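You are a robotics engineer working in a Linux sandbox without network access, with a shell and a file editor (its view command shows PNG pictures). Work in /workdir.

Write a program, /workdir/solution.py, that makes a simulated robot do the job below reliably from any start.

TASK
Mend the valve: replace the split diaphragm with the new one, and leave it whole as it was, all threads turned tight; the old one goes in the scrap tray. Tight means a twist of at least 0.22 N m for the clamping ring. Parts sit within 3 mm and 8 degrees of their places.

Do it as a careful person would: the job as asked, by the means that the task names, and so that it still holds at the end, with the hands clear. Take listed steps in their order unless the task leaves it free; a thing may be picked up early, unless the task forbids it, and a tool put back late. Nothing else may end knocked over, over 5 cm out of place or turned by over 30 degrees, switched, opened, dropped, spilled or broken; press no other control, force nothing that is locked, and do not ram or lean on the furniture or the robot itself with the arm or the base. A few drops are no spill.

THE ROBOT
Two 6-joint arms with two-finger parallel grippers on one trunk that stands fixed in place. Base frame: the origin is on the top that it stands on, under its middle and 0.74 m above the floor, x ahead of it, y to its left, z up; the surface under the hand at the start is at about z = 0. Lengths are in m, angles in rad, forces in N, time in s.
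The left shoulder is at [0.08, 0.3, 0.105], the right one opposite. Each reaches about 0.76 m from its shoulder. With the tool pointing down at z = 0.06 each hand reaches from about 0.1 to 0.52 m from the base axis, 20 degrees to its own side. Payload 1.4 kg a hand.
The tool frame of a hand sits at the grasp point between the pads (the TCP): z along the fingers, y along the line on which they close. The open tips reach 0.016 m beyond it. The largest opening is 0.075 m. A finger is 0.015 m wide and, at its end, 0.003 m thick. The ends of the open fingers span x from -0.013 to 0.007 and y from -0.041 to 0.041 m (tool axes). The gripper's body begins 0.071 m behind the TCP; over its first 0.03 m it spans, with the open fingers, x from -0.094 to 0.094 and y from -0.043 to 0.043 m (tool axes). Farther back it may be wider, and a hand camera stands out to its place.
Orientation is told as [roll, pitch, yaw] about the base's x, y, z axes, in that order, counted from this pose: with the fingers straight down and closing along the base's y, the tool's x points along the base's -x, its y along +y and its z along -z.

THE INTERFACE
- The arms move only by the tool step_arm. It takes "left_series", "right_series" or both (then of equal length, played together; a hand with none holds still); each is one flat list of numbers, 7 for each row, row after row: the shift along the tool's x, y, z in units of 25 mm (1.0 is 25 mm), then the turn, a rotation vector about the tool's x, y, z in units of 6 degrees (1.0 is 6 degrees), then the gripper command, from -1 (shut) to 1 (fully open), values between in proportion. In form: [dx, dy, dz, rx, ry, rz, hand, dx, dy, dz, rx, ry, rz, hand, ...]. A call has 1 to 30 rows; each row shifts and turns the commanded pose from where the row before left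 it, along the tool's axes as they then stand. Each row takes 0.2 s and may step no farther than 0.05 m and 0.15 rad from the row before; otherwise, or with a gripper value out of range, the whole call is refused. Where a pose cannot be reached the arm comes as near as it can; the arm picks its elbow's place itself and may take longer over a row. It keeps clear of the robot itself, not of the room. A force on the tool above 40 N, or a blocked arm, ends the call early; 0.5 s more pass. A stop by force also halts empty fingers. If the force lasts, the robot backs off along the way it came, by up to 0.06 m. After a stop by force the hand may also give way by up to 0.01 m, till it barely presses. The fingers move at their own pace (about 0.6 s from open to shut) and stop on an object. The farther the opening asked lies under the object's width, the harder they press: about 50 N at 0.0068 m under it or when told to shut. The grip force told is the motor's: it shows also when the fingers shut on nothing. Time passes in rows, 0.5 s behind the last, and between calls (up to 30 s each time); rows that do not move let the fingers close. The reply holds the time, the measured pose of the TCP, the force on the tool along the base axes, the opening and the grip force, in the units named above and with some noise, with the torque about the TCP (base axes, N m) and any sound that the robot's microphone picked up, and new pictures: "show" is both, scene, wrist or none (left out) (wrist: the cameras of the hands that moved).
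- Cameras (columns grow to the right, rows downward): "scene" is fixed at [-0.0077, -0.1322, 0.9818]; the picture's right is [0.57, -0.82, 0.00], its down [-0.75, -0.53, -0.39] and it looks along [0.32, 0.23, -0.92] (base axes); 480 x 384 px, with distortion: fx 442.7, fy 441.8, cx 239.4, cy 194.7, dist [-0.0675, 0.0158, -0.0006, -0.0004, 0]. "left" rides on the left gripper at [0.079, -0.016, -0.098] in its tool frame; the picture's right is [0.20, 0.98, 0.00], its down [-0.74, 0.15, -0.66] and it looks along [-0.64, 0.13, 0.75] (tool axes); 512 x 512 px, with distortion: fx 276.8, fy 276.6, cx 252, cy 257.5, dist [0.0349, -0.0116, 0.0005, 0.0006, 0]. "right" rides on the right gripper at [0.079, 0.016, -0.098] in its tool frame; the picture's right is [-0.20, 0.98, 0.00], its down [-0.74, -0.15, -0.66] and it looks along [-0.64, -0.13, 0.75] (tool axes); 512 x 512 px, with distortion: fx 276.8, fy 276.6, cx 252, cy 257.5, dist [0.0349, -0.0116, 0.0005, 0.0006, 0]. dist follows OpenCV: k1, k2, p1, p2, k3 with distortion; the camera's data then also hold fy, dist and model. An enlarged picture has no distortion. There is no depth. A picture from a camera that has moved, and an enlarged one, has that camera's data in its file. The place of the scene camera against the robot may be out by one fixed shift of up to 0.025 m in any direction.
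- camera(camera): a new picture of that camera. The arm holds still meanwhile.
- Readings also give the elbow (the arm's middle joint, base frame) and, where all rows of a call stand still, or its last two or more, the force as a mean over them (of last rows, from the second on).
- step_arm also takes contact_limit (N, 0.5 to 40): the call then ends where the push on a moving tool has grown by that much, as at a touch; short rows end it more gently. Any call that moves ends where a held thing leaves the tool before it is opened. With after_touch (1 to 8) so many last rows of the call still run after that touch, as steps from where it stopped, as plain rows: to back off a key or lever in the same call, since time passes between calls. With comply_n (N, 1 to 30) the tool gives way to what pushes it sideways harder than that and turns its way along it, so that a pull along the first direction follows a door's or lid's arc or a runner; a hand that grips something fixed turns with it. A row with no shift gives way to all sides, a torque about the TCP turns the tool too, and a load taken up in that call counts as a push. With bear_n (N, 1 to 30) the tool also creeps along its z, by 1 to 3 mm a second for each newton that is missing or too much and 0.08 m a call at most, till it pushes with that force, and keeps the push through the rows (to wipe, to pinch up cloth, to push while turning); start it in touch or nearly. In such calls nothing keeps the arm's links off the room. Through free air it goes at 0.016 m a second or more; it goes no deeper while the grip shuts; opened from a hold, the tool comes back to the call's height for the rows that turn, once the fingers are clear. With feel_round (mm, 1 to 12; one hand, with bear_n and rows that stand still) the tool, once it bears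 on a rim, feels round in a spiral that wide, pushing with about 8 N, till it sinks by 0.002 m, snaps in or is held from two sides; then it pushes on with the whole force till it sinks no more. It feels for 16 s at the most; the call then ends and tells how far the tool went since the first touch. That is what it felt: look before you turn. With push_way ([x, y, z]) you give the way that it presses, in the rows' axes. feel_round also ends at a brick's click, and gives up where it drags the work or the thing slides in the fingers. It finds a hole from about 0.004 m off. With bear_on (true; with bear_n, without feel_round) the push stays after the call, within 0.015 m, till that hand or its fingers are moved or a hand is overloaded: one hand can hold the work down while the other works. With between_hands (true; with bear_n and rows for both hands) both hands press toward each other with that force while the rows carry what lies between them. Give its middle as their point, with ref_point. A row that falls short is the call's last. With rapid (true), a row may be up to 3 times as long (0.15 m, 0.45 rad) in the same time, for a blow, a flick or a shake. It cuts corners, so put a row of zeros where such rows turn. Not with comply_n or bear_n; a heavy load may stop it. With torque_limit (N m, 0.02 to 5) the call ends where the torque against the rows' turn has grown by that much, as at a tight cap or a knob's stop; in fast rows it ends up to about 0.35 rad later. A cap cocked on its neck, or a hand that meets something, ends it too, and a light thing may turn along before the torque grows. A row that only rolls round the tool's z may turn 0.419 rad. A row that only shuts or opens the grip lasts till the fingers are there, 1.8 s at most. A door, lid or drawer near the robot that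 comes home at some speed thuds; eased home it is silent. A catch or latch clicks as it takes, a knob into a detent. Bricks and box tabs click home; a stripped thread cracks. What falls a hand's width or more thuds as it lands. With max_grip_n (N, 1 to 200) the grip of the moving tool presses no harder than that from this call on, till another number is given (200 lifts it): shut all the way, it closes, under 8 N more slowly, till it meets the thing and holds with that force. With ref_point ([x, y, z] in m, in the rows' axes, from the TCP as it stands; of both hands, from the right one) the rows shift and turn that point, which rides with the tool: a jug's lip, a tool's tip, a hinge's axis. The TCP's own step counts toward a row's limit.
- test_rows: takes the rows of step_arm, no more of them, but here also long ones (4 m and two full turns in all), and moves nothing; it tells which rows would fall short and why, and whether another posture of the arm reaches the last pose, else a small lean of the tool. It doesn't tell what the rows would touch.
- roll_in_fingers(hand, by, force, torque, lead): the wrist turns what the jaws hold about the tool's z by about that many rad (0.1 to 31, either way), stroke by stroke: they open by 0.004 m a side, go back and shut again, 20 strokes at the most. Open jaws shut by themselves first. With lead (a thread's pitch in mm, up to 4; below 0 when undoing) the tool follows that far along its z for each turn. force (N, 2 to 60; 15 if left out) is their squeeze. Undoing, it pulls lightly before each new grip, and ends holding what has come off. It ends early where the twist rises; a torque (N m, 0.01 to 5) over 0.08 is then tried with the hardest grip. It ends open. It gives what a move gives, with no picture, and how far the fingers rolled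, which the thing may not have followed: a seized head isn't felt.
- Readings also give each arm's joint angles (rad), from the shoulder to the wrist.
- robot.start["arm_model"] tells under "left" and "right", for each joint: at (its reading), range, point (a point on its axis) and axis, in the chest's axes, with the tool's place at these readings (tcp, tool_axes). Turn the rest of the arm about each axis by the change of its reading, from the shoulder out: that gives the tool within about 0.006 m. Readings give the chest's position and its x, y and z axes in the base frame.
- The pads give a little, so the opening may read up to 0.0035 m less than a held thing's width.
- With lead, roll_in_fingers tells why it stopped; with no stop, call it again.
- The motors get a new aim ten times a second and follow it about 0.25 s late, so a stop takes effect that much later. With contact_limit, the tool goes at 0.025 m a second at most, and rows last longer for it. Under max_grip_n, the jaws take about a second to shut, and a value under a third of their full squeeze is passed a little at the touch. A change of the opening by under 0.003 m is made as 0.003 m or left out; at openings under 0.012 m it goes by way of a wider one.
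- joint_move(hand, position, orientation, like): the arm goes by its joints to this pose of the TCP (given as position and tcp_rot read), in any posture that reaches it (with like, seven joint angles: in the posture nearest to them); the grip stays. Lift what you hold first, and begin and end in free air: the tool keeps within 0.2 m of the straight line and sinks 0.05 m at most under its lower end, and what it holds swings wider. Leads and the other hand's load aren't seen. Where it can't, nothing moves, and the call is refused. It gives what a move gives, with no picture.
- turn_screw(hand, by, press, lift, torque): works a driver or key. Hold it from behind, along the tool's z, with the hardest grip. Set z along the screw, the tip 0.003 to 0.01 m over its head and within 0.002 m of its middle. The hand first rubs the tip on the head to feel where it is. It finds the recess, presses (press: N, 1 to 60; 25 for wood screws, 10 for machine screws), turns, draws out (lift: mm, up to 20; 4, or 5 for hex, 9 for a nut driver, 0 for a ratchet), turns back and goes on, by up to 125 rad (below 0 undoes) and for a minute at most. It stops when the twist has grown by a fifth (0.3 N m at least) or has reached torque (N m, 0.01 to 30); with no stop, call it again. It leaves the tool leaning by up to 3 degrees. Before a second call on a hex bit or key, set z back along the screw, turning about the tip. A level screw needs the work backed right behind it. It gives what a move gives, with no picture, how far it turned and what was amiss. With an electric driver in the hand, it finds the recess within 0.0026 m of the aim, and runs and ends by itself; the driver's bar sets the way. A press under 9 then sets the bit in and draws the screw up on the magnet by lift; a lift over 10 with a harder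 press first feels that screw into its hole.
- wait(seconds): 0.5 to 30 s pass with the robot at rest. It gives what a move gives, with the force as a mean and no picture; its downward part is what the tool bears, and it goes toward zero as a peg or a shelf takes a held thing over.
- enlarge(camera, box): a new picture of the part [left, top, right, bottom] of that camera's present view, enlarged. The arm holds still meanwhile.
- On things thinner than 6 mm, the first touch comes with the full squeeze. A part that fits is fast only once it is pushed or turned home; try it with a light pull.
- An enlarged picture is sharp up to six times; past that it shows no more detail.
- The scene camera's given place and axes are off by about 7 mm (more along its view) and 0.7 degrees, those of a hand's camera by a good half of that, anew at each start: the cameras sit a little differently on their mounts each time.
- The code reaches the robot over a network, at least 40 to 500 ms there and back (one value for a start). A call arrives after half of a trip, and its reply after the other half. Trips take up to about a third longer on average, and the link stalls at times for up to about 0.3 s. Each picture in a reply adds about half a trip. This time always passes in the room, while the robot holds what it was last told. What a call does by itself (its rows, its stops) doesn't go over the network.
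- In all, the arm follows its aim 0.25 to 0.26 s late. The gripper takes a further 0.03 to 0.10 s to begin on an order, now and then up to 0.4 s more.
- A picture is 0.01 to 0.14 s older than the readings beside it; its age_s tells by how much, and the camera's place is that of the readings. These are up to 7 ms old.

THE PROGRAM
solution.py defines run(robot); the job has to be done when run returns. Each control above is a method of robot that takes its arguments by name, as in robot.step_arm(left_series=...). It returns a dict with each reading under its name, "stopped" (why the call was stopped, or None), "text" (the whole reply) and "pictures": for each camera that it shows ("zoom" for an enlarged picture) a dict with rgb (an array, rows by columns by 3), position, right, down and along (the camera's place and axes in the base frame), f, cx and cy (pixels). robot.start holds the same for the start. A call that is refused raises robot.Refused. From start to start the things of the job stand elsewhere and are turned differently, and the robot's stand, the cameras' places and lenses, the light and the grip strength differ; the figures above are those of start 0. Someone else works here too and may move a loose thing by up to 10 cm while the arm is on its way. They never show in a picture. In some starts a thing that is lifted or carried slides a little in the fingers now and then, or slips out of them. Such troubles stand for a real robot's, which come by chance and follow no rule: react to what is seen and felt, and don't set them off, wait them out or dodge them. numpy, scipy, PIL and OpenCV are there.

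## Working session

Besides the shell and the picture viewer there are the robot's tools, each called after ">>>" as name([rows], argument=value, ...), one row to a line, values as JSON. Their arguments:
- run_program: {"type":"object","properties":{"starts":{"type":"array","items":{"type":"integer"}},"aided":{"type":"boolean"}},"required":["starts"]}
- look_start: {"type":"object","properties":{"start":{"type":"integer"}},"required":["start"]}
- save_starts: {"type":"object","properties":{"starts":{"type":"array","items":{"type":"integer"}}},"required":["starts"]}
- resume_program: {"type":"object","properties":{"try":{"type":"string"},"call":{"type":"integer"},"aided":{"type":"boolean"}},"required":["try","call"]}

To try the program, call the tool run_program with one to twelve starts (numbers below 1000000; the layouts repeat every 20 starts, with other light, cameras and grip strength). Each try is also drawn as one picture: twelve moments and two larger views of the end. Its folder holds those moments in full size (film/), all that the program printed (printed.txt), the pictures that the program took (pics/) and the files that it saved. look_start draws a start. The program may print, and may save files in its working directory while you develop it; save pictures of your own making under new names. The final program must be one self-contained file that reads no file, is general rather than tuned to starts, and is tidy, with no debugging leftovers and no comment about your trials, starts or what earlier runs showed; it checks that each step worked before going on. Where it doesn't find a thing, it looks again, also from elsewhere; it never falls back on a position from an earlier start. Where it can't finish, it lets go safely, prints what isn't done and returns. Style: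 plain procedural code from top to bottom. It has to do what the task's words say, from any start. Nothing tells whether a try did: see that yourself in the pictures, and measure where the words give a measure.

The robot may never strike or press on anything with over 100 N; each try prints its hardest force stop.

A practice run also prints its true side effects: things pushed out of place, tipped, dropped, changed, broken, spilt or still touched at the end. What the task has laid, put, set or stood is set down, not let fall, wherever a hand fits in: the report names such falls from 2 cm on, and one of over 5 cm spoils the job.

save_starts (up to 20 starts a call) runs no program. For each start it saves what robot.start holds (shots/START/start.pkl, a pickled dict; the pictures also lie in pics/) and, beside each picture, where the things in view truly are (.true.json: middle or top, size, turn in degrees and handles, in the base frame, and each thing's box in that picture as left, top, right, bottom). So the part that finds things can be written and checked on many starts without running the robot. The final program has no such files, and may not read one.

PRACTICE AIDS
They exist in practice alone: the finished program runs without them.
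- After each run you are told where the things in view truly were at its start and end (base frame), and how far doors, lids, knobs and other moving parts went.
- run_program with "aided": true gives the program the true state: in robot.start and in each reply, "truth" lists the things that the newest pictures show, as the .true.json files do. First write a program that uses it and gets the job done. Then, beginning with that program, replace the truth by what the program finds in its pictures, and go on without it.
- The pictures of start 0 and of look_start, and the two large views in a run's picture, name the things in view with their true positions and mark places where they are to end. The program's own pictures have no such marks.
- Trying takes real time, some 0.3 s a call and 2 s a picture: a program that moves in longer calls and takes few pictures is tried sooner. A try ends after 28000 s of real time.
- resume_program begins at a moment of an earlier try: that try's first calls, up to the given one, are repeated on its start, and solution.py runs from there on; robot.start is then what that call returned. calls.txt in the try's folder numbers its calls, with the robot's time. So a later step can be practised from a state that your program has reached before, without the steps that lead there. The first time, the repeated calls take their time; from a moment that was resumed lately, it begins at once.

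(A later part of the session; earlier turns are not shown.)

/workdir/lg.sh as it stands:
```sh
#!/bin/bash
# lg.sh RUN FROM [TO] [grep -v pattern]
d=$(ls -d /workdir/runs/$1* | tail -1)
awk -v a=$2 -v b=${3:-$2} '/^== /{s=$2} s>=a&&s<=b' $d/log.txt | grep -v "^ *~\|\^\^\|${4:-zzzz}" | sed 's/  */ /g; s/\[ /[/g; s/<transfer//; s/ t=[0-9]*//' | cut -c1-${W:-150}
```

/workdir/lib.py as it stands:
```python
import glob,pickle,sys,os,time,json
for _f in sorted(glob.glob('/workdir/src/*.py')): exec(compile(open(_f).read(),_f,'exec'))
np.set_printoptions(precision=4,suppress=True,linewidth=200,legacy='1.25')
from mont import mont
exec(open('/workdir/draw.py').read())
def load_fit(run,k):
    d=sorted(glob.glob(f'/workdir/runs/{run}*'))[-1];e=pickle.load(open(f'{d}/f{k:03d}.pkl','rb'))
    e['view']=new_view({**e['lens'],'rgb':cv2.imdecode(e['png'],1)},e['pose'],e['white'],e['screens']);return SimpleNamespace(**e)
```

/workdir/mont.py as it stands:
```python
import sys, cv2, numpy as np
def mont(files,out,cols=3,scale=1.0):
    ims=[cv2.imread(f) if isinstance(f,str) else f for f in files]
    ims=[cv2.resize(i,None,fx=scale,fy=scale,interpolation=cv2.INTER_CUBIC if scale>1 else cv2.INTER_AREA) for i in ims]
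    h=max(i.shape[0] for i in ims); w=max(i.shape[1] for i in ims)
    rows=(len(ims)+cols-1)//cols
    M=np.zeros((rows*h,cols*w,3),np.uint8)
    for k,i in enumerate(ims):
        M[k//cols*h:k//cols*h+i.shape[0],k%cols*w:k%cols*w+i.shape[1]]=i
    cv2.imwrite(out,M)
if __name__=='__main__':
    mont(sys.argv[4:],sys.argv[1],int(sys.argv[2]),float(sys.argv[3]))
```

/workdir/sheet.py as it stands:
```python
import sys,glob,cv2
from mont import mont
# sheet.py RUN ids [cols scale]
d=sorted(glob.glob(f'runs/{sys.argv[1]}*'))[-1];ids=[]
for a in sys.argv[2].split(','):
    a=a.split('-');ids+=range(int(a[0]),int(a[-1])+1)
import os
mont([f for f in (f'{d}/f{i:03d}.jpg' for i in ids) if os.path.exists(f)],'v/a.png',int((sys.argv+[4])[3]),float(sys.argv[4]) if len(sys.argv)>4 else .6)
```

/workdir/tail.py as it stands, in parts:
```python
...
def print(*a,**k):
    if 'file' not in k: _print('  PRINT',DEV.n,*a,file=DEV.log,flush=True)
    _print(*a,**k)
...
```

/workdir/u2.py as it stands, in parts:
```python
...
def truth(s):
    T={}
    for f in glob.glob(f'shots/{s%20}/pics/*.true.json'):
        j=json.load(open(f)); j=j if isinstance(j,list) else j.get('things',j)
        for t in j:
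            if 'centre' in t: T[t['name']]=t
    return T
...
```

```bash
cd /workdir && cat > /tmp/mh.py <<'E'
import glob,re,numpy as np
np.set_printoptions(precision=1,suppress=True,linewidth=200)
S={}
for d in sorted(glob.glob('runs/03[45]_*')):
    st=''
    for l in open(d+'/log.txt'):
        if l.startswith('=='): st=l.split(' call')[0]
        m=re.match(r'  fit (\d+) n=\d+ measure_held<(\w+) share=([\d.]+).*tilt=([\d.]+) off=\[(.*)\]',l)
        if m:
            o=np.array(m[5].split(),float);o[2]+=3
            p=[w for w in('cap','coil','ring','tube','split','new') if w in st][0]
            S.setdefault((p,m[2]=='take'),[]).append([float(m[3]),*o,np.hypot(o[3],o[4])])
            if np.abs(o[:3]).max()>1.8 or np.abs(o[3:5]).max()>45: print(d[5:],m[1],p,m[2],m[3],o)
for k,v in sorted(S.items()):
    v=np.array(v);print(k,len(v),'share',v[:,0].min(),np.median(v[:,0]),'z',np.median(v[:,3]).round(1),'rot',np.median(v[:,-1]).round(1),v[:,-1].max().round(1))
E
python /tmp/mh.py; W=170 ./lg.sh 035_start11 16 16 "move descend\|move settle\|relax\|set_f" | sed -n 7,30p
```

```text
034_start2 51 ring park 0.94 [ 0.1  0.  -4.  -1.5 -1.2 -0. ]
034_start4 64 split take 1.00 [-0.7 -0.2  1.9 -3.5 -7.4  0. ]
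034_start4 76 tube take 0.92 [ -0.3  -2.8   1.6 -16.7 -20.   -0.4]
034_start5 71 new take 0.99 [-1.9  0.3  0.4 -9.6  7.7  0.2]
035_start10 62 split take 0.97 [-0.2  1.2  2.2 -5.3 -7.6  0. ]
035_start10 67 new take 0.97 [ 0.2  0.4  2.  -5.5 -8.8 -0.1]
035_start11 69 new take 1.00 [  0.3  -0.    2.5 -18.9 -11.   -0.7]
035_start11 76 tube take 0.85 [ -1.5  -1.5   4.3 -24.1 -14.4   0.4]
035_start12 67 split take 0.69 [ 0.6 -0.9  1.  46.4 51.6  0.4]
035_start12 68 split take 0.71 [ -3.2   4.2  17.8 341.4 271.3  -1.4]
035_start12 69 split discard 0.93 [ -0.8   1.2   0.2 -64.5 -44.5   3.8]
035_start13 74 tube take 0.92 [ -0.1  -1.3   2.1 -29.9 -19.    0.4]
035_start14 34 cap take 1.00 [  0.2  -0.2   0.4 -21.5 -48.1  -0.2]
035_start16 34 cap take 1.00 [  0.9   0.   -0.7 -13.2 -48.   -0.2]
035_start16 64 split take 0.99 [  2.2  -0.4  -1.5   1.8 -13.1  -0. ]
035_start18 143 tube take 0.17 [4.4 4.3 2.5 3.  0.2 4.4]
035_start18 144 tube take 0.69 [  -8.8    4.    31.5 -331.8  214.1  -20.5]
035_start18 163 tube take 0.89 [ -0.1  -0.1   2.1  -5.3 -17.8  -4.1]
035_start18 168 tube take 0.95 [ -1.2  -3.1   1.7 -15.3   0.    0.1]
035_start6 43 coil take 0.67 [ -4.3   6.2  16.9 315.2 213.5   1.6]
035_start6 92 tube take 0.93 [-0.9 -1.3  1.9 -9.2 -5.4 -0. ]
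035_start8 33 cap take 1.00 [  0.1  -0.    0.  -10.1 -48.1  -0.1]
035_start8 63 split take 0.98 [-1.   0.6  2.7  0.8 -3.4  0. ]
035_start9 51 ring park 0.91 [ 0.2  0.1 -6.3 -2.6  0.4  0. ]
('cap', False) 62 share 0.95 1.0 z -0.2 rot 15.7 41.9
('cap', True) 62 share 0.95 1.0 z -0.1 rot 32.9 52.7
('coil', False) 33 share 0.74 0.78 z 0.0 rot 0.8 42.1
('coil', True) 33 share 0.66 0.77 z 0.1 rot 6.3 380.7
('new', False) 15 share 0.98 1.0 z 0.2 rot 2.3 5.7
('new', True) 16 share 0.96 0.995 z 0.4 rot 8.9 21.9
('ring', False) 31 share 0.87 0.93 z -0.1 rot 1.7 4.9
('ring', True) 32 share 0.86 0.94 z 0.0 rot 3.1 7.4
('split', False) 16 share 0.92 0.965 z 0.0 rot 2.8 78.4
('split', True) 17 share 0.69 0.98 z 1.0 rot 8.6 436.1
('tube', False) 32 share 0.71 0.92 z 0.0 rot 2.5 23.1
('tube', True) 34 share 0.17 0.93 z 0.5 rot 6.4 394.9
 fit 93 n=511 measure_part<take share=0.81 at=[300. 414.9 4.9] tilt=0.030 off=[-0.6 -0. -0.4 11.1 9.6 1117.7]
 descend take<install [] -0.7 n=514 tip=[299.5 414.4 23.1] F=[0.09, 0.19, 0.67] Tz=-0.02 w=55.0 pull=[8 9 25 -16 9 19]
 move lift<take err=[7.9 3. 5.3] n=517 tip=[308. 417.8 35.2] F=[-0.3, 0.01, -2.24] Tz=0.0 w=37.4 pull=[4 -28 -13 11 5 14]
 fit 94 n=518 measure_held<take share=0.80 at=[307.5 417.9 35.8] tilt=0.031 off=[-0.5 0.1 -2.4 13.5 -26.5 -0.5]
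 move travel<put_on err=[5.3 2.5 4.7] n=519 tip=[312.8 420.4 126.2] F=[-1.76, -0.45, -2.41] Tz=-0.04 w=37.4 pull=[4 4 -16 12 3 12]
 move travel<put_on err=[-6.2 1.4 1.6] n=520 tip=[223.2 75.9 122.6] F=[-1.04, 1.49, -2.42] Tz=-0.02 w=37.4 pull=[5 27 -42 12 4 12]
 fit 95 n=521 measure_held<put_on share=0.79 at=[223.2 75.9 122.6] tilt=0.017 off=[-0. -0. -3. -0.5 0.4 0. ]
 fit 96 n=522 measure_valve<put_on share=1.00 at=[228.7 74.1 -0.5] tilt=0.003 off=[-0.7 -0.3 -0.5 1.9 -2.9 -3.6]
 move put_on<install err=[-7.7 8.4 -2.1] n=523 tip=[221.7 82.8 107.9] F=[0.14, 0.53, 6.35] Tz=-0.02 w=37.4 pull=[7 30 5 -34 12 0]
 descend put_on<install [] 38.5 n=532 tip=[227.2 76.7 97.5] F=[0.76, -0.51, 10.46] Tz=0.0 w=37.4 pull=[-4 34 16 -20 -8 0]
 move travel<put_on err=[0.3 -0.2 -0.2] n=533 tip=[227.6 76.5 120.9] F=[-0.85, 1.19, -2.35] Tz=-0.02 w=37.4 pull=[2 24 -49 18 0 3]
 move travel<put_on err=[0.8 -0.5 1.4] n=534 tip=[230.2 73.9 122.4] F=[-1.16, 1.26, -2.15] Tz=0.03 w=37.4 pull=[2 27 -45 18 6 2]
 fit 97 n=535 measure_held<put_on share=0.77 at=[230.2 73.8 122.4] tilt=0.014 off=[0. -0.2 -2.9 -7.8 -0.7 -0.1]
 fit 98 n=536 measure_valve<put_on share=1.00 at=[229.9 74.9 -0. ] tilt=0.001 off=[0.5 0.5 -0. -1.2 0.9 4.7]
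 move put_on<install err=[-4.1 5.2 -2.2] n=537 tip=[225.3 79.7 107.8] F=[0.34, -0.48, 6.32] Tz=-0.02 w=37.4 pull=[0 28 -2 -15 4 11]
 descend put_on<install [] 38.8 n=544 tip=[227.9 76.6 97.8] F=[0.7, -0.91, 8.29] Tz=0.0 w=37.4 pull=[1 25 16 -25 -3 11]
 move travel<put_on err=[0.5 -1. 1.8] n=545 tip=[228.4 75.6 122.9] F=[-1.11, 1.14, -2.42] Tz=0.01 w=37.4 pull=[0 26 -43 16 -3 9]
 move travel<put_on err=[-0.3 0.7 -0.3] n=546 tip=[229.1 75.1 120.7] F=[-1.38, 1.31, -1.76] Tz=-0.03 w=37.4 pull=[0 25 -36 -5 3 12]
 fit 99 n=547 measure_held<put_on share=0.76 at=[229.1 75.1 120.7] tilt=0.005 off=[-0. -0. -3. -1.2 0.5 0. ]
 fit 100 n=548 measure_valve<put_on share=1.00 at=[229.5 74.2 0. ] tilt=0.001 off=[0.1 -0.2 0. 0.6 -0.8 -0.3]
 move put_on<install err=[-1.5 2.1 -1.9] n=549 tip=[228.9 76.6 108.1] F=[-0.04, -0.41, -0.1] Tz=0.01 w=37.4 pull=[-4 20 -7 -5 -8 1]
 descend put_on<install [] 1.0 n=564 tip=[229.8 74.3 60. ] F=[-0.62, -0.75, 7.21] Tz=0.04 w=37.2 pull=[-3 33 6 -18 5 -2]
 move let_go<put_on err=[-0.7 0.5 4.2] n=567 tip=[229.5 73.5 121.5] F=[0.02, 0.63, -0.85] Tz=0.0 w=53.2 pull=[-1 -4 -34 7 -1 9]
 fit 101 n=568 measure_valve<check_seated share=1.00 at=[228.7 74. 0.4] tilt=0.000 off=[-0.7 -0.4 0.4 -0.4 -0.1 -1.8]
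```

```bash
cd /workdir && W=170 ./lg.sh 035_start11 16 16 | sed -n 2,32p; python - <<'E'
import glob,re,numpy as np
for d in sorted(glob.glob('/workdir/runs/03[45]_*')):
    n=0;out=[]
    for l in open(d+'/log.txt'):
        m=re.match(r'    move (\S+) err=\[(.*?)\] n=(\d+)',l)
        if m:
            e=np.array(m[2].split(),float)
            if np.hypot(*e[:2])>4.5: out.append(f'{m[3]}:{m[1].split("<")[0]}:{np.hypot(*e[:2]):.0f}')
    print(d[14:],' '.join(out))
E
```

```text
 move travel<find err=[0.1 0.7 -1.5] n=506 tip=[230.4 75.4 129.5] F=[-0.68, 1.5, -1.21] Tz=0.0 w=75.0 pull=[5 23 -43 18 -10 6]
 move travel<find err=[4.9 0.5 1.4] n=507 tip=[306.3 413.6 132.4] F=[1.48, 0.28, 0.68] Tz=0.01 w=75.0 pull=[-1 -22 20 13 -17 7]
 fit 92 n=508 measure_part<find share=0.82 at=[300.7 415. 5.3] tilt=0.016 off=[-0.2 1.8 0.3 30.3 -28.7 1136.7]
 move travel<take err=[1. -0.6 0.4] n=509 tip=[301.7 414.1 67.6] F=[0.34, -0.04, 0.82] Tz=0.09 w=55.0 pull=[0 5 31 -20 -9 3]
 move take<install err=[0.4 -0.1 -1.7] n=510 tip=[301.2 414.6 58.5] F=[1.22, 0.35, 0.45] Tz=-0.03 w=55.0 pull=[1 -25 28 -14 8 16]
 fit 93 n=511 measure_part<take share=0.81 at=[300. 414.9 4.9] tilt=0.030 off=[-0.6 -0. -0.4 11.1 9.6 1117.7]
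 move descend<take err=[0.2 0.4 -0.9] n=512 tip=[300.8 415.2 45.6] F=[0.39, -0.19, 1.18] Tz=0.02 w=55.0 pull=[2 7 28 -13 5 2]
 move descend<take err=[-0.5 -0.1 -1.7] n=513 tip=[300.1 414.7 32.8] F=[0.49, -0.24, 0.89] Tz=0.0 w=55.0 pull=[4 10 21 -7 -9 7]
 move descend<take err=[-1.1 -0.4 -0.7] n=514 tip=[299.5 414.4 23.1] F=[0.09, 0.19, 0.67] Tz=-0.02 w=55.0 pull=[8 9 25 -16 9 19]
 descend take<install [] -0.7 n=514 tip=[299.5 414.4 23.1] F=[0.09, 0.19, 0.67] Tz=-0.02 w=55.0 pull=[8 9 25 -16 9 19]
 move settle<take err=[0. 0.3 -1.3] n=515 tip=[300.6 415.2 22.6] F=[-0.48, -0.28, 1.01] Tz=-0.05 w=55.0 pull=[7 5 16 -12 5 18]
 set_fingers take<install [0] n=516 tip=[300.8 414.8 22.6] F=[-0.32, -0.38, 1.9] Tz=0.02 w=37.4 pull=[8 5 15 -12 8 17]
 move lift<take err=[7.9 3. 5.3] n=517 tip=[308. 417.8 35.2] F=[-0.3, 0.01, -2.24] Tz=0.0 w=37.4 pull=[4 -28 -13 11 5 14]
 fit 94 n=518 measure_held<take share=0.80 at=[307.5 417.9 35.8] tilt=0.031 off=[-0.5 0.1 -2.4 13.5 -26.5 -0.5]
 move travel<put_on err=[5.3 2.5 4.7] n=519 tip=[312.8 420.4 126.2] F=[-1.76, -0.45, -2.41] Tz=-0.04 w=37.4 pull=[4 4 -16 12 3 12]
 move travel<put_on err=[-6.2 1.4 1.6] n=520 tip=[223.2 75.9 122.6] F=[-1.04, 1.49, -2.42] Tz=-0.02 w=37.4 pull=[5 27 -42 12 4 12]
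 fit 95 n=521 measure_held<put_on share=0.79 at=[223.2 75.9 122.6] tilt=0.017 off=[-0. -0. -3. -0.5 0.4 0. ]
 fit 96 n=522 measure_valve<put_on share=1.00 at=[228.7 74.1 -0.5] tilt=0.003 off=[-0.7 -0.3 -0.5 1.9 -2.9 -3.6]
 move put_on<install err=[-7.7 8.4 -2.1] n=523 tip=[221.7 82.8 107.9] F=[0.14, 0.53, 6.35] Tz=-0.02 w=37.4 pull=[7 30 5 -34 12 0]
 move settle<put_on err=[1.9 -4.2 -2.5] n=524 tip=[231.3 70.2 107.5] F=[-0.73, 1.69, -2.21] Tz=0.03 w=37.4 pull=[-1 25 -43 -5 6 -3]
 move settle<put_on err=[0.8 -0.8 -1.8] n=525 tip=[230.2 73.6 108.2] F=[-1.26, 1.19, -2.43] Tz=0.02 w=37.4 pull=[-1 17 -43 19 -2 0]
 move settle<put_on err=[-0.2 -1. -1.5] n=526 tip=[229.2 73.4 108.5] F=[-0.27, 0.59, -1.73] Tz=-0.03 w=37.4 pull=[-3 17 -33 18 -2 10]
 move settle<put_on err=[-0.6 1. 2.1] n=527 tip=[228.8 75.4 112.1] F=[0.23, -0.34, -1.99] Tz=-0.01 w=37.4 pull=[-1 -13 -33 14 -3 -1]
 move settle<put_on err=[1.9 -2.4 -2.5] n=528 tip=[231.3 72.1 107.5] F=[-0.73, 1.3, -2.05] Tz=0.0 w=37.4 pull=[-2 19 -33 0 -5 0]
 move settle<put_on err=[-1.1 1.3 0.9] n=529 tip=[228.3 75.7 110.9] F=[-0.31, -0.01, -2.39] Tz=0.0 w=37.4 pull=[1 -12 -33 9 -1 1]
 move descend<put_on err=[-1.5 2.6 -1. ] n=530 tip=[227.9 77.1 103.9] F=[1.39, -1.5, -0.33] Tz=0.01 w=37.4 pull=[1 0 -5 1 6 12]
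 move descend<put_on err=[-2.5 2. -1.1] n=531 tip=[226.9 76.4 97.8] F=[0.3, 0.2, 5.98] Tz=-0.03 w=37.4 pull=[-2 32 -5 1 -7 9]
 move descend<put_on err=[-2.2 2.3 4.6] n=532 tip=[227.2 76.7 97.5] F=[0.76, -0.51, 10.46] Tz=0.0 w=37.4 pull=[-4 34 16 -20 -8 0]
 descend put_on<install [] 38.5 n=532 tip=[227.2 76.7 97.5] F=[0.76, -0.51, 10.46] Tz=0.0 w=37.4 pull=[-4 34 16 -20 -8 0]
 move travel<put_on err=[0.3 -0.2 -0.2] n=533 tip=[227.6 76.5 120.9] F=[-0.85, 1.19, -2.35] Tz=-0.02 w=37.4 pull=[2 24 -49 18 0 3]
 move travel<put_on err=[0.8 -0.5 1.4] n=534 tip=[230.2 73.9 122.4] F=[-1.16, 1.26, -2.15] Tz=0.03 w=37.4 pull=[2 27 -45 18 6 2]
034_start2 214:travel:5 258:travel:5 281:lift:5 283:travel:5 349:travel:7
034_start3 244:travel:6 283:travel:6 301:travel:5 345:travel:5
034_start4 30:travel:6 236:travel:6 265:travel:7 278:settle:7 304:travel:5 317:travel:7 320:put_on:5 339:travel:5 377:let_go:5
034_start5 538:travel:5
035_start10 221:travel:5 511:travel:5
035_start11 258:travel:6 283:lift:9 285:travel:8 507:travel:5 517:lift:8 519:travel:6 520:travel:6 523:put_on:11 524:settle:5 537:put_on:7 571:travel:5
035_start12 263:travel:5 535:travel:5 549:travel:6
035_start13 180:travel:6 241:travel:7 249:let_go:6 250:travel:5 253:travel:8 262:lift:9 264:travel:8
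035_start14 67:let_go:6 186:travel:5 197:let_go:5 200:travel:6 249:descend:6 250:descend:6 251:descend:5 256:let_go:5 263:travel:5 280:travel:5
035_start15 244:travel:5 255:travel:5
035_start16 6:find_valve:5 97:approach_ring:7 231:travel:6 506:lift:5
035_start18 376:descend:5
035_start6 15:find_valve:5 240:travel:6 260:settle:9
035_start7 5:find_valve:5 179:travel:6 193:travel:5 250:travel:5 267:travel:5 496:travel:5 510:travel:5
035_start8 196:travel:5 226:let_go:5 244:travel:5 258:travel:8 344:settle:6 516:lift:6 522:put_on:6 544:travel:5
035_start9 29:travel:5 253:travel:6 268:travel:6 273:settle:7 274:settle:8 275:settle:6 465:run_ring_down:5 466:run_ring_down:5
```

```bash
cd /workdir && W=170 ./lg.sh 035_start14 12 12 "move \|relax\|set_f\|<hunt" | head -48; grep -n "hunt" runs/035_start14/log.txt | tail -3 | cut -c1-150
```

```text
== 12 put the new diaphragm in call 259 real 315
 fit 67 n=262 measure_part<find share=0.97 at=[228.9 364. 5.8] tilt=0.017 off=[-0.8 1.4 0.6 -0.3 2. 0. ]
 fit 68 n=265 measure_part<take share=0.99 at=[228.1 362.4 5.9] tilt=0.016 off=[-0.8 -1.7 0.1 -3.8 2.6 0. ]
 descend take<install [] -0.4 n=270 tip=[228.2 362.5 24.5] F=[0.36, -0.17, 0.52] Tz=-0.01 w=28.0 pull=[4 8 6 -1 -7 9]
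 fit 69 n=273 measure_held<take share=0.99 at=[232. 363.7 32.1] tilt=0.006 off=[-0. -0.1 -2.7 -7.7 -5.1 -0.1]
 [275 step_arm] {'stopped': 'stopped in row 12 (left hand): the held thing left the tool; the commanded pose is now the measured one', 'stopped in row 12 (left hand)': 't
 PRINT 276 Trying to put the new diaphragm in: stopped in row 12 (left hand): the held thing left the tool; the commanded pose is now the measured one
 fit 70 n=281 measure_part<find share=0.18 at=[331.3 110.8 30.5] tilt=2.002 off=[-5.2 -20. 16.3 -398.9 -2153.4 -1086. ]
 PRINT 281 new diaphragm: it is not seen where it was
 fit 71 n=283 hunt<find share=0.47 at=[344.7 133.3 31.2] tilt=2.006 off=[19.7 8.3 17. 1787.3 -1058.5 -692.9]
 fit 72 n=283 hunt<find share=0.57 at=[346.5 141.1 14. ] tilt=0.024 off=[-6. 13.6 -0.2 -9.6 21.5 0. ]
 fit 73 n=283 hunt<find share=0.18 at=[339.2 139.6 31. ] tilt=1.995 off=[14.2 -2.9 16.8 627.6 -2344.9 -1513.6]
 fit 74 n=283 hunt<find share=0.56 at=[347.1 141. 13.4] tilt=0.021 off=[-2.9 -4. -0.8 -12.3 16.5 0. ]
 fit 75 n=283 hunt<find share=0.46 at=[373.6 96.5 30.3] tilt=2.015 off=[13.6 -13.5 16.1 1351.8 -1754.7 -1105.2]
 fit 76 n=283 hunt<find share=0.19 at=[342.5 142.5 31.4] tilt=1.995 off=[7.5 -25. 17.2 629.4 -2342.6 -1511.6]
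 fit 77 n=283 hunt<find share=0.23 at=[351.2 57. 30. ] tilt=2.013 off=[21.2 -10.5 15.8 1678.2 -1283.5 -809.6]
 fit 78 n=283 hunt<find share=0.42 at=[345.3 74.1 13.7] tilt=0.006 off=[-14.7 4.1 -0.5 3.9 4.8 -0. ]
 fit 79 n=283 hunt<find share=0.25 at=[294.3 95.9 16.4] tilt=2.000 off=[16.8 0.9 16.7 1947.2 -524.9 -339.6]
 fit 80 n=283 hunt<find share=0.80 at=[340. 192.9 14.3] tilt=2.014 off=[2.5 -7.1 14.6 887.5 2198.6 1397.5]
 fit 81 n=283 hunt<find share=0.22 at=[286.8 160. 31. ] tilt=2.003 off=[9.3 -17.5 16.8 626.4 -2355.8 -1508.4]
 fit 82 n=283 hunt<find share=0.33 at=[354.8 42. 30.5] tilt=2.018 off=[22.3 4.5 16.3 1685.6 -1273.7 -790.4]
 fit 84 n=286 measure_part<find share=0.58 at=[337.2 194. 13.2] tilt=2.140 off=[-3.7 0.5 1.2 -50.8 64.8 -262.5]
 fit 85 n=289 measure_part<take share=0.65 at=[336.6 192. 13.3] tilt=2.147 off=[-0.6 -2. 0.1 5. 18.9 818.8]
 PRINT 289 Trying to put the new diaphragm in: it rests in another way than it seemed
 fit 86 n=294 measure_part<find share=0.72 at=[337.6 192.9 12.6] tilt=2.085 off=[1. 0.9 -0.7 26.3 -72.1 -862.3]
 fit 87 n=297 measure_part<take share=0.17 at=[360.1 194.7 16.7] tilt=1.992 off=[22.5 1.8 4.1 108.3 -8.3 1842.7]
 PRINT 297 Trying to put the new diaphragm in: it is not seen where it was
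 fit 88 n=302 measure_part<find share=0.62 at=[337.1 193.4 13.1] tilt=2.229 off=[-0.5 0.6 0.5 -67.7 126.6 4.5]
 fit 89 n=305 measure_part<take share=0.28 at=[344.2 180.1 15.4] tilt=2.012 off=[7.1 -13.3 2.2 248.6 -33.5 1827.4]
 PRINT 305 Trying to put the new diaphragm in: it is not seen where it was
 fit 90 n=310 measure_part<find share=0.79 at=[338.6 193.4 10.9] tilt=2.249 off=[1.5 -0. -2.2 -10.5 17. -1. ]
 fit 91 n=313 measure_part<take share=0.80 at=[337.5 192.1 9.5] tilt=1.964 off=[-1.1 -1.3 -1.4 282.5 -106.5 920.9]
 PRINT 313 Trying to put the new diaphragm in: it rests in another way than it seemed
 fit 92 n=318 measure_part<find share=0.59 at=[335.9 192.7 14.7] tilt=2.149 off=[-1.6 0.6 5.3 -211.6 31.6 -975.2]
 fit 93 n=321 measure_part<take share=0.33 at=[333.2 202.8 16. ] tilt=2.075 off=[-2.7 10.1 1.3 38.2 -72.5 -729.5]
 PRINT 321 Trying to put the new diaphragm in: it is not seen where it was
 fit 94 n=326 measure_part<find share=0.71 at=[337.3 191.9 12.9] tilt=2.256 off=[1.4 -0.8 -1.8 -28.5 105.8 31.1]
 fit 95 n=329 measure_part<take share=0.60 at=[337.4 192.7 13. ] tilt=2.140 off=[0.1 0.8 0.1 103.4 -72.8 1281.6]
 PRINT 329 Trying to put the new diaphragm in: it rests in another way than it seemed
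 fit 96 n=334 measure_part<find share=0.60 at=[336.1 192.7 14.5] tilt=2.131 off=[-1.2 0. 1.5 7.4 -5.7 -1314. ]
 fit 97 n=337 measure_part<take share=0.31 at=[332.9 203.3 15.5] tilt=2.068 off=[-3.2 10.6 1. 35.7 -62. -731.2]
 PRINT 337 Trying to put the new diaphragm in: it is not seen where it was
 fit 98 n=342 measure_part<find share=0.70 at=[337.3 191.7 13.3] tilt=2.236 off=[1.2 -1. -1.2 -26.7 104.2 34.1]
 fit 99 n=345 measure_part<take share=0.33 at=[332.5 204.7 16.3] tilt=1.979 off=[-4.7 13. 3. 19.2 -267.4 -995. ]
 PRINT 345 Trying to put the new diaphragm in: it is not seen where it was
 fit 100 n=350 measure_part<find share=0.82 at=[337.7 191.4 11.6] tilt=2.262 off=[0.4 -0.3 -1.7 -15. 21.9 -3.3]
 fit 101 n=353 measure_part<take share=0.61 at=[337.2 192.9 12.4] tilt=2.151 off=[-0.5 1.5 0.9 100.5 -66.8 1286.7]
 PRINT 353 Trying to put the new diaphragm in: it rests in another way than it seemed
313:  fit 81 n=283 hunt<find share=0.22 at=[286.8 160.   31. ] tilt=2.003 off=[    9.3   -17.5    16.8   626.4 -2355.8 -1508.4]
314:  fit 82 n=283 hunt<find share=0.33 at=[354.8  42.   30.5] tilt=2.018 off=[   22.3     4.5    16.3  1685.6 -1273.7  -790.4]
315:  fit 83 n=284 measure_part<hunt share=0.74 at=[340.9 193.5  11.9] tilt=2.058 off=[  0.9   0.6  -2.4 -29.9  33.3   8. ]
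```

```bash
cd /workdir && python sheet.py 035_start14 72,80,83-91,100 4 0.62; ./py - <<'E'
from lib import *
e=load_fit('035_start14',100);print(e.truth['new diaphragm'])
E
```

```text
{'name': 'new diaphragm', 'centre': [0.347, 0.197, 0.02], 'size': [0.033, 0.033, 0.028], 'yaw': 109.0, 'tilt': 35, 'foot_top_z': [-0.002, 0.043]}
```

View /workdir/v/a.png

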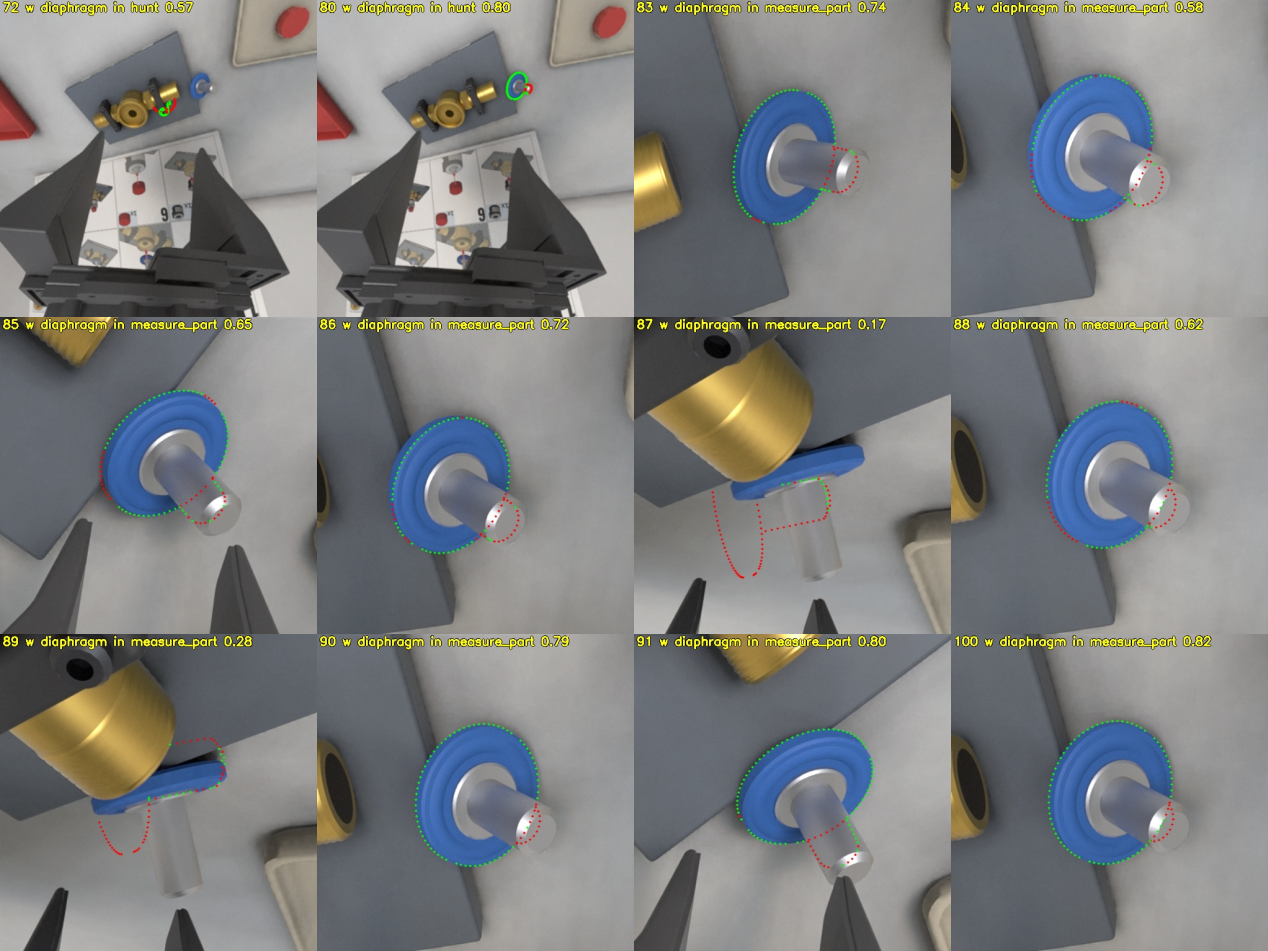

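```bash
cd /workdir && W=170 ./lg.sh 035_start18 10 10 "move \|relax\|hunt<find" | head -70
```

```text
== 10 take the core tube off call 199 real 273
 fit 63 n=202 measure_valve<find share=0.99 at=[275.1 191.9 0.2] tilt=0.002 off=[-0.9 -1.1 0.2 -1.4 0.9 -5.4]
 fit 64 n=203 measure_part<find share=0.99 at=[276. 193.1 50.1] tilt=0.002 off=[-0.1 0.2 2.1 0.5 -1.8 0. ]
 fit 65 n=205 measure_valve<take share=1.00 at=[276.4 193.9 -0.5] tilt=0.003 off=[0.3 0.9 -0.5 3.1 0.5 0.6]
 fit 66 n=207 measure_part<take share=0.97 at=[276.3 193.3 50. ] tilt=0.002 off=[0.3 0.3 2. 0.3 -1.8 -0. ]
 descend take<take_off [] 1.6 n=211 tip=[276.8 194.3 88.6] F=[-0.17, 0.15, 0.83] Tz=0.03 w=33.0 pull=[9 8 12 -8 15 10]
 set_fingers take<take_off [0] n=213 tip=[275.8 193. 88. ] F=[-0.65, 0.58, 2.2] Tz=0.0 w=14.7 pull=[5 13 5 -3 -5 8]
 fit 67 n=215 measure_held<take share=0.97 at=[274.4 194.2 82.4] tilt=0.007 off=[-0.5 0.1 -3.1 -3.1 -1.1 0. ]
 [216 step_arm] {'stopped': 'stopped in row 9 (left hand): the held thing left the tool; the commanded pose is now the measured one', 'stopped in row 9 (left hand)': 'the
 PRINT 217 Trying to take the core tube off: stopped in row 9 (left hand): the held thing left the tool; the commanded pose is now the measured one
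 set_fingers recover<attempt [0.016] n=219 tip=[301.8 347.8 119.7] F=[-0.25, -0.12, -0.18] Tz=0.01 w=15.9 pull=[-2 -4 -2 3 3 1]
 fit 68 n=222 measure_part<find share=0.26 at=[292. 362.4 20.1] tilt=1.804 off=[-9.4 14.8 20.5 454.8 2110.5 -1584.1]
 PRINT 222 core tube: it is not seen where it was
 fit 81 n=225 measure_part<hunt share=0.57 at=[306.6 262.3 34.2] tilt=1.982 off=[-1.6 4.4 -0.6 -0.5 -3. 3.1]
 fit 82 n=227 measure_part<find share=0.51 at=[302.4 255.7 39.5] tilt=2.100 off=[-4.2 -6.7 5.3 34.8 -113.1 0.6]
 PRINT 227 Trying to take the core tube off: the hand cannot get at it
 fit 83 n=231 measure_part<find share=0.53 at=[302.5 256.2 39.3] tilt=2.111 off=[0.1 0.6 -0.2 3.8 -10.1 -1. ]
 PRINT 231 Trying to take the core tube off: the hand cannot get at it
 fit 84 n=235 measure_part<find share=0.51 at=[300.7 256. 41.8] tilt=2.109 off=[-1.8 -0.3 2.5 -0.4 1.3 -0.1]
 PRINT 235 Trying to take the core tube off: the hand cannot get at it
 fit 85 n=239 measure_part<find share=0.51 at=[300.9 256.2 41.6] tilt=2.116 off=[0.2 0.2 -0.2 1.1 -7. 1.6]
 PRINT 239 Trying to take the core tube off: the hand cannot get at it
 fit 86 n=243 measure_part<find share=0.40 at=[302.6 257. 39.5] tilt=2.117 off=[1.7 0.8 -2.1 -0.2 -0.9 0.8]
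 PRINT 243 core tube: it is not seen where it was
 fit 99 n=246 measure_part<hunt share=0.51 at=[219.1 188.5 19.3] tilt=1.633 off=[0.7 -4.9 0.4 -9.7 28.5 11. ]
 fit 100 n=248 measure_part<find share=0.42 at=[215.6 191.3 18.5] tilt=1.963 off=[-3.5 2.8 -0.8 92.6 -316.6 -4. ]
 PRINT 248 core tube: it is not seen where it was
 fit 113 n=251 measure_part<hunt share=0.55 at=[281.2 192.5 32.6] tilt=1.885 off=[-5.8 1.6 -0.8 21.8 45.3 271.6]
 fit 114 n=253 measure_part<find share=0.35 at=[284.3 194. 31.4] tilt=1.887 off=[3.1 1.5 -1.2 5.9 0.1 17.4]
 PRINT 253 core tube: it is not seen where it was
 fit 127 n=256 measure_part<hunt share=0.35 at=[284.7 188.8 33.2] tilt=1.886 off=[1.5 0.2 -0.2 0.5 21.5 -48.1]
 fit 140 n=259 measure_part<hunt share=0.90 at=[316.2 346.6 21.8] tilt=1.819 off=[1.2 0.7 0.2 -7.6 2.9 2.1]
 fit 141 n=261 measure_part<find share=0.83 at=[316.2 347.1 22.1] tilt=1.817 off=[0.1 0.5 0.3 1.3 -0.6 -0.6]
 fit 142 n=264 measure_part<take share=0.90 at=[316.6 345.3 21.1] tilt=1.809 off=[0.4 -1.8 -1. 8. -2.5 0.2]
 descend take<take_off [] -0.9 n=269 tip=[326.7 380.2 12.3] F=[0.0, 0.29, 1.14] Tz=0.0 w=32.7 pull=[3 8 16 -14 12 7]
 set_fingers take<take_off [0] n=271 tip=[327.3 379.1 12.9] F=[1.08, -0.03, -0.04] Tz=0.01 w=14.4 pull=[4 -15 6 -5 -9 5]
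 fit 143 n=273 measure_held<take share=0.17 at=[321.4 348.9 48.3] tilt=1.809 off=[4.4 4.3 -0.5 3. 0.2 4.4]
 fit 144 n=273 measure_held<take share=0.69 at=[307.8 348. 46.9] tilt=1.849 off=[-8.8 4. 28.5 -331.8 214.1 -20.5]
 fit 145 n=277 measure_held<park share=0.71 at=[187.2 541.4 90.1] tilt=1.827 off=[0.4 -0.6 -3.1 18.7 -8.6 -76.8]
 descend set_down<park [] 3.9 n=283 tip=[185.5 538.6 27.5] F=[0.93, -0.25, 8.05] Tz=-0.05 w=14.7 pull=[3 24 25 -32 18 6]
 set_fingers let_go<set_down [0.030699999999999998] n=285 tip=[149.8 550.3 20.6] F=[0.06, -0.06, 0.47] Tz=0.02 w=30.6 pull=[1 0 -3 -4 2 -1]
 fit 146 n=287 measure_part<park share=0.88 at=[185.3 538.7 28.9] tilt=1.807 off=[0.4 0.8 0.8 43. 3.2 -164.7]
```

```bash
cd /workdir && python sheet.py 035_start18 68,69,81,82,99,113,128,140,142,143,144,146 4 0.62; grep -n "hunt<find" runs/035_start18/log.txt | sed -n 2,60p | sed -E 's/.*fit ([0-9]+) n=([0-9]+).*share=([0-9.]+) at=\[ *([-0-9]+)[.0-9]* +([-0-9]+).*/\2:\3(\4,\5)/' | tr '\n' ' '; ./py - <<'E'
from lib import *
e=load_fit('035_start18',69);print(e.truth['core tube'])
E
```

```text
31:0.00(156,399) 31:0.13(314,524) 31:0.45(330,531) 31:0.28(236,359) 31:0.13(324,450) 31:0.32(331,580) 31:0.26(182,641) 31:0.30(304,380) 31:0.25(99,599) 31:0.31(170,639) 31:0.19(333,561) 33:0.00(210,514) 33:0.15(262,612) 33:0.94(156,399) 33:0.29(330,402) 33:0.14(300,380) 33:0.29(124,624) 33:0.00(331,597) 33:0.26(84,372) 33:0.39(105,362) 33:0.00(46,584) 33:0.32(30,373) 33:0.00(74,673) 224:0.72(316,344) 224:0.64(304,409) 224:0.28(275,246) 224:0.54(296,392) 224:0.79(308,258) 224:0.00(378,491) 224:0.77(274,237) 224:0.24(206,432) 224:0.56(278,207) 224:0.54(454,327) 224:0.61(298,195) 224:0.59(203,455) 245:0.29(271,245) 245:0.48(267,227) 245:0.53(263,232) 245:0.55(268,205) 245:0.58(275,205) 245:0.58(284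,189) 245:0.30(397,166) 245:0.27(242,246) 245:0.55(282,185) 245:0.24(369,162) 245:0.65(312,344) 245:0.71(218,193) 250:0.38(252,228) 250:0.50(246,238) 250:0.54(269,205) 250:0.45(282,187) 250:0.40(246,237) 250:0.39(253,222) 250:0.53(298,180) 250:0.66(280,166) 250:0.50(275,138) 250:0.70(287,191) 250:0.50(304,152) 250:0.21(381,232) {'name': 'core tube', 'centre': [0.326, 0.368, 0.012], 'size': [0.039, 0.039, 0.058], 'yaw': 1.0, 'tilt': 104, 'foot_top_z': [-0.021, 0.046]}
```

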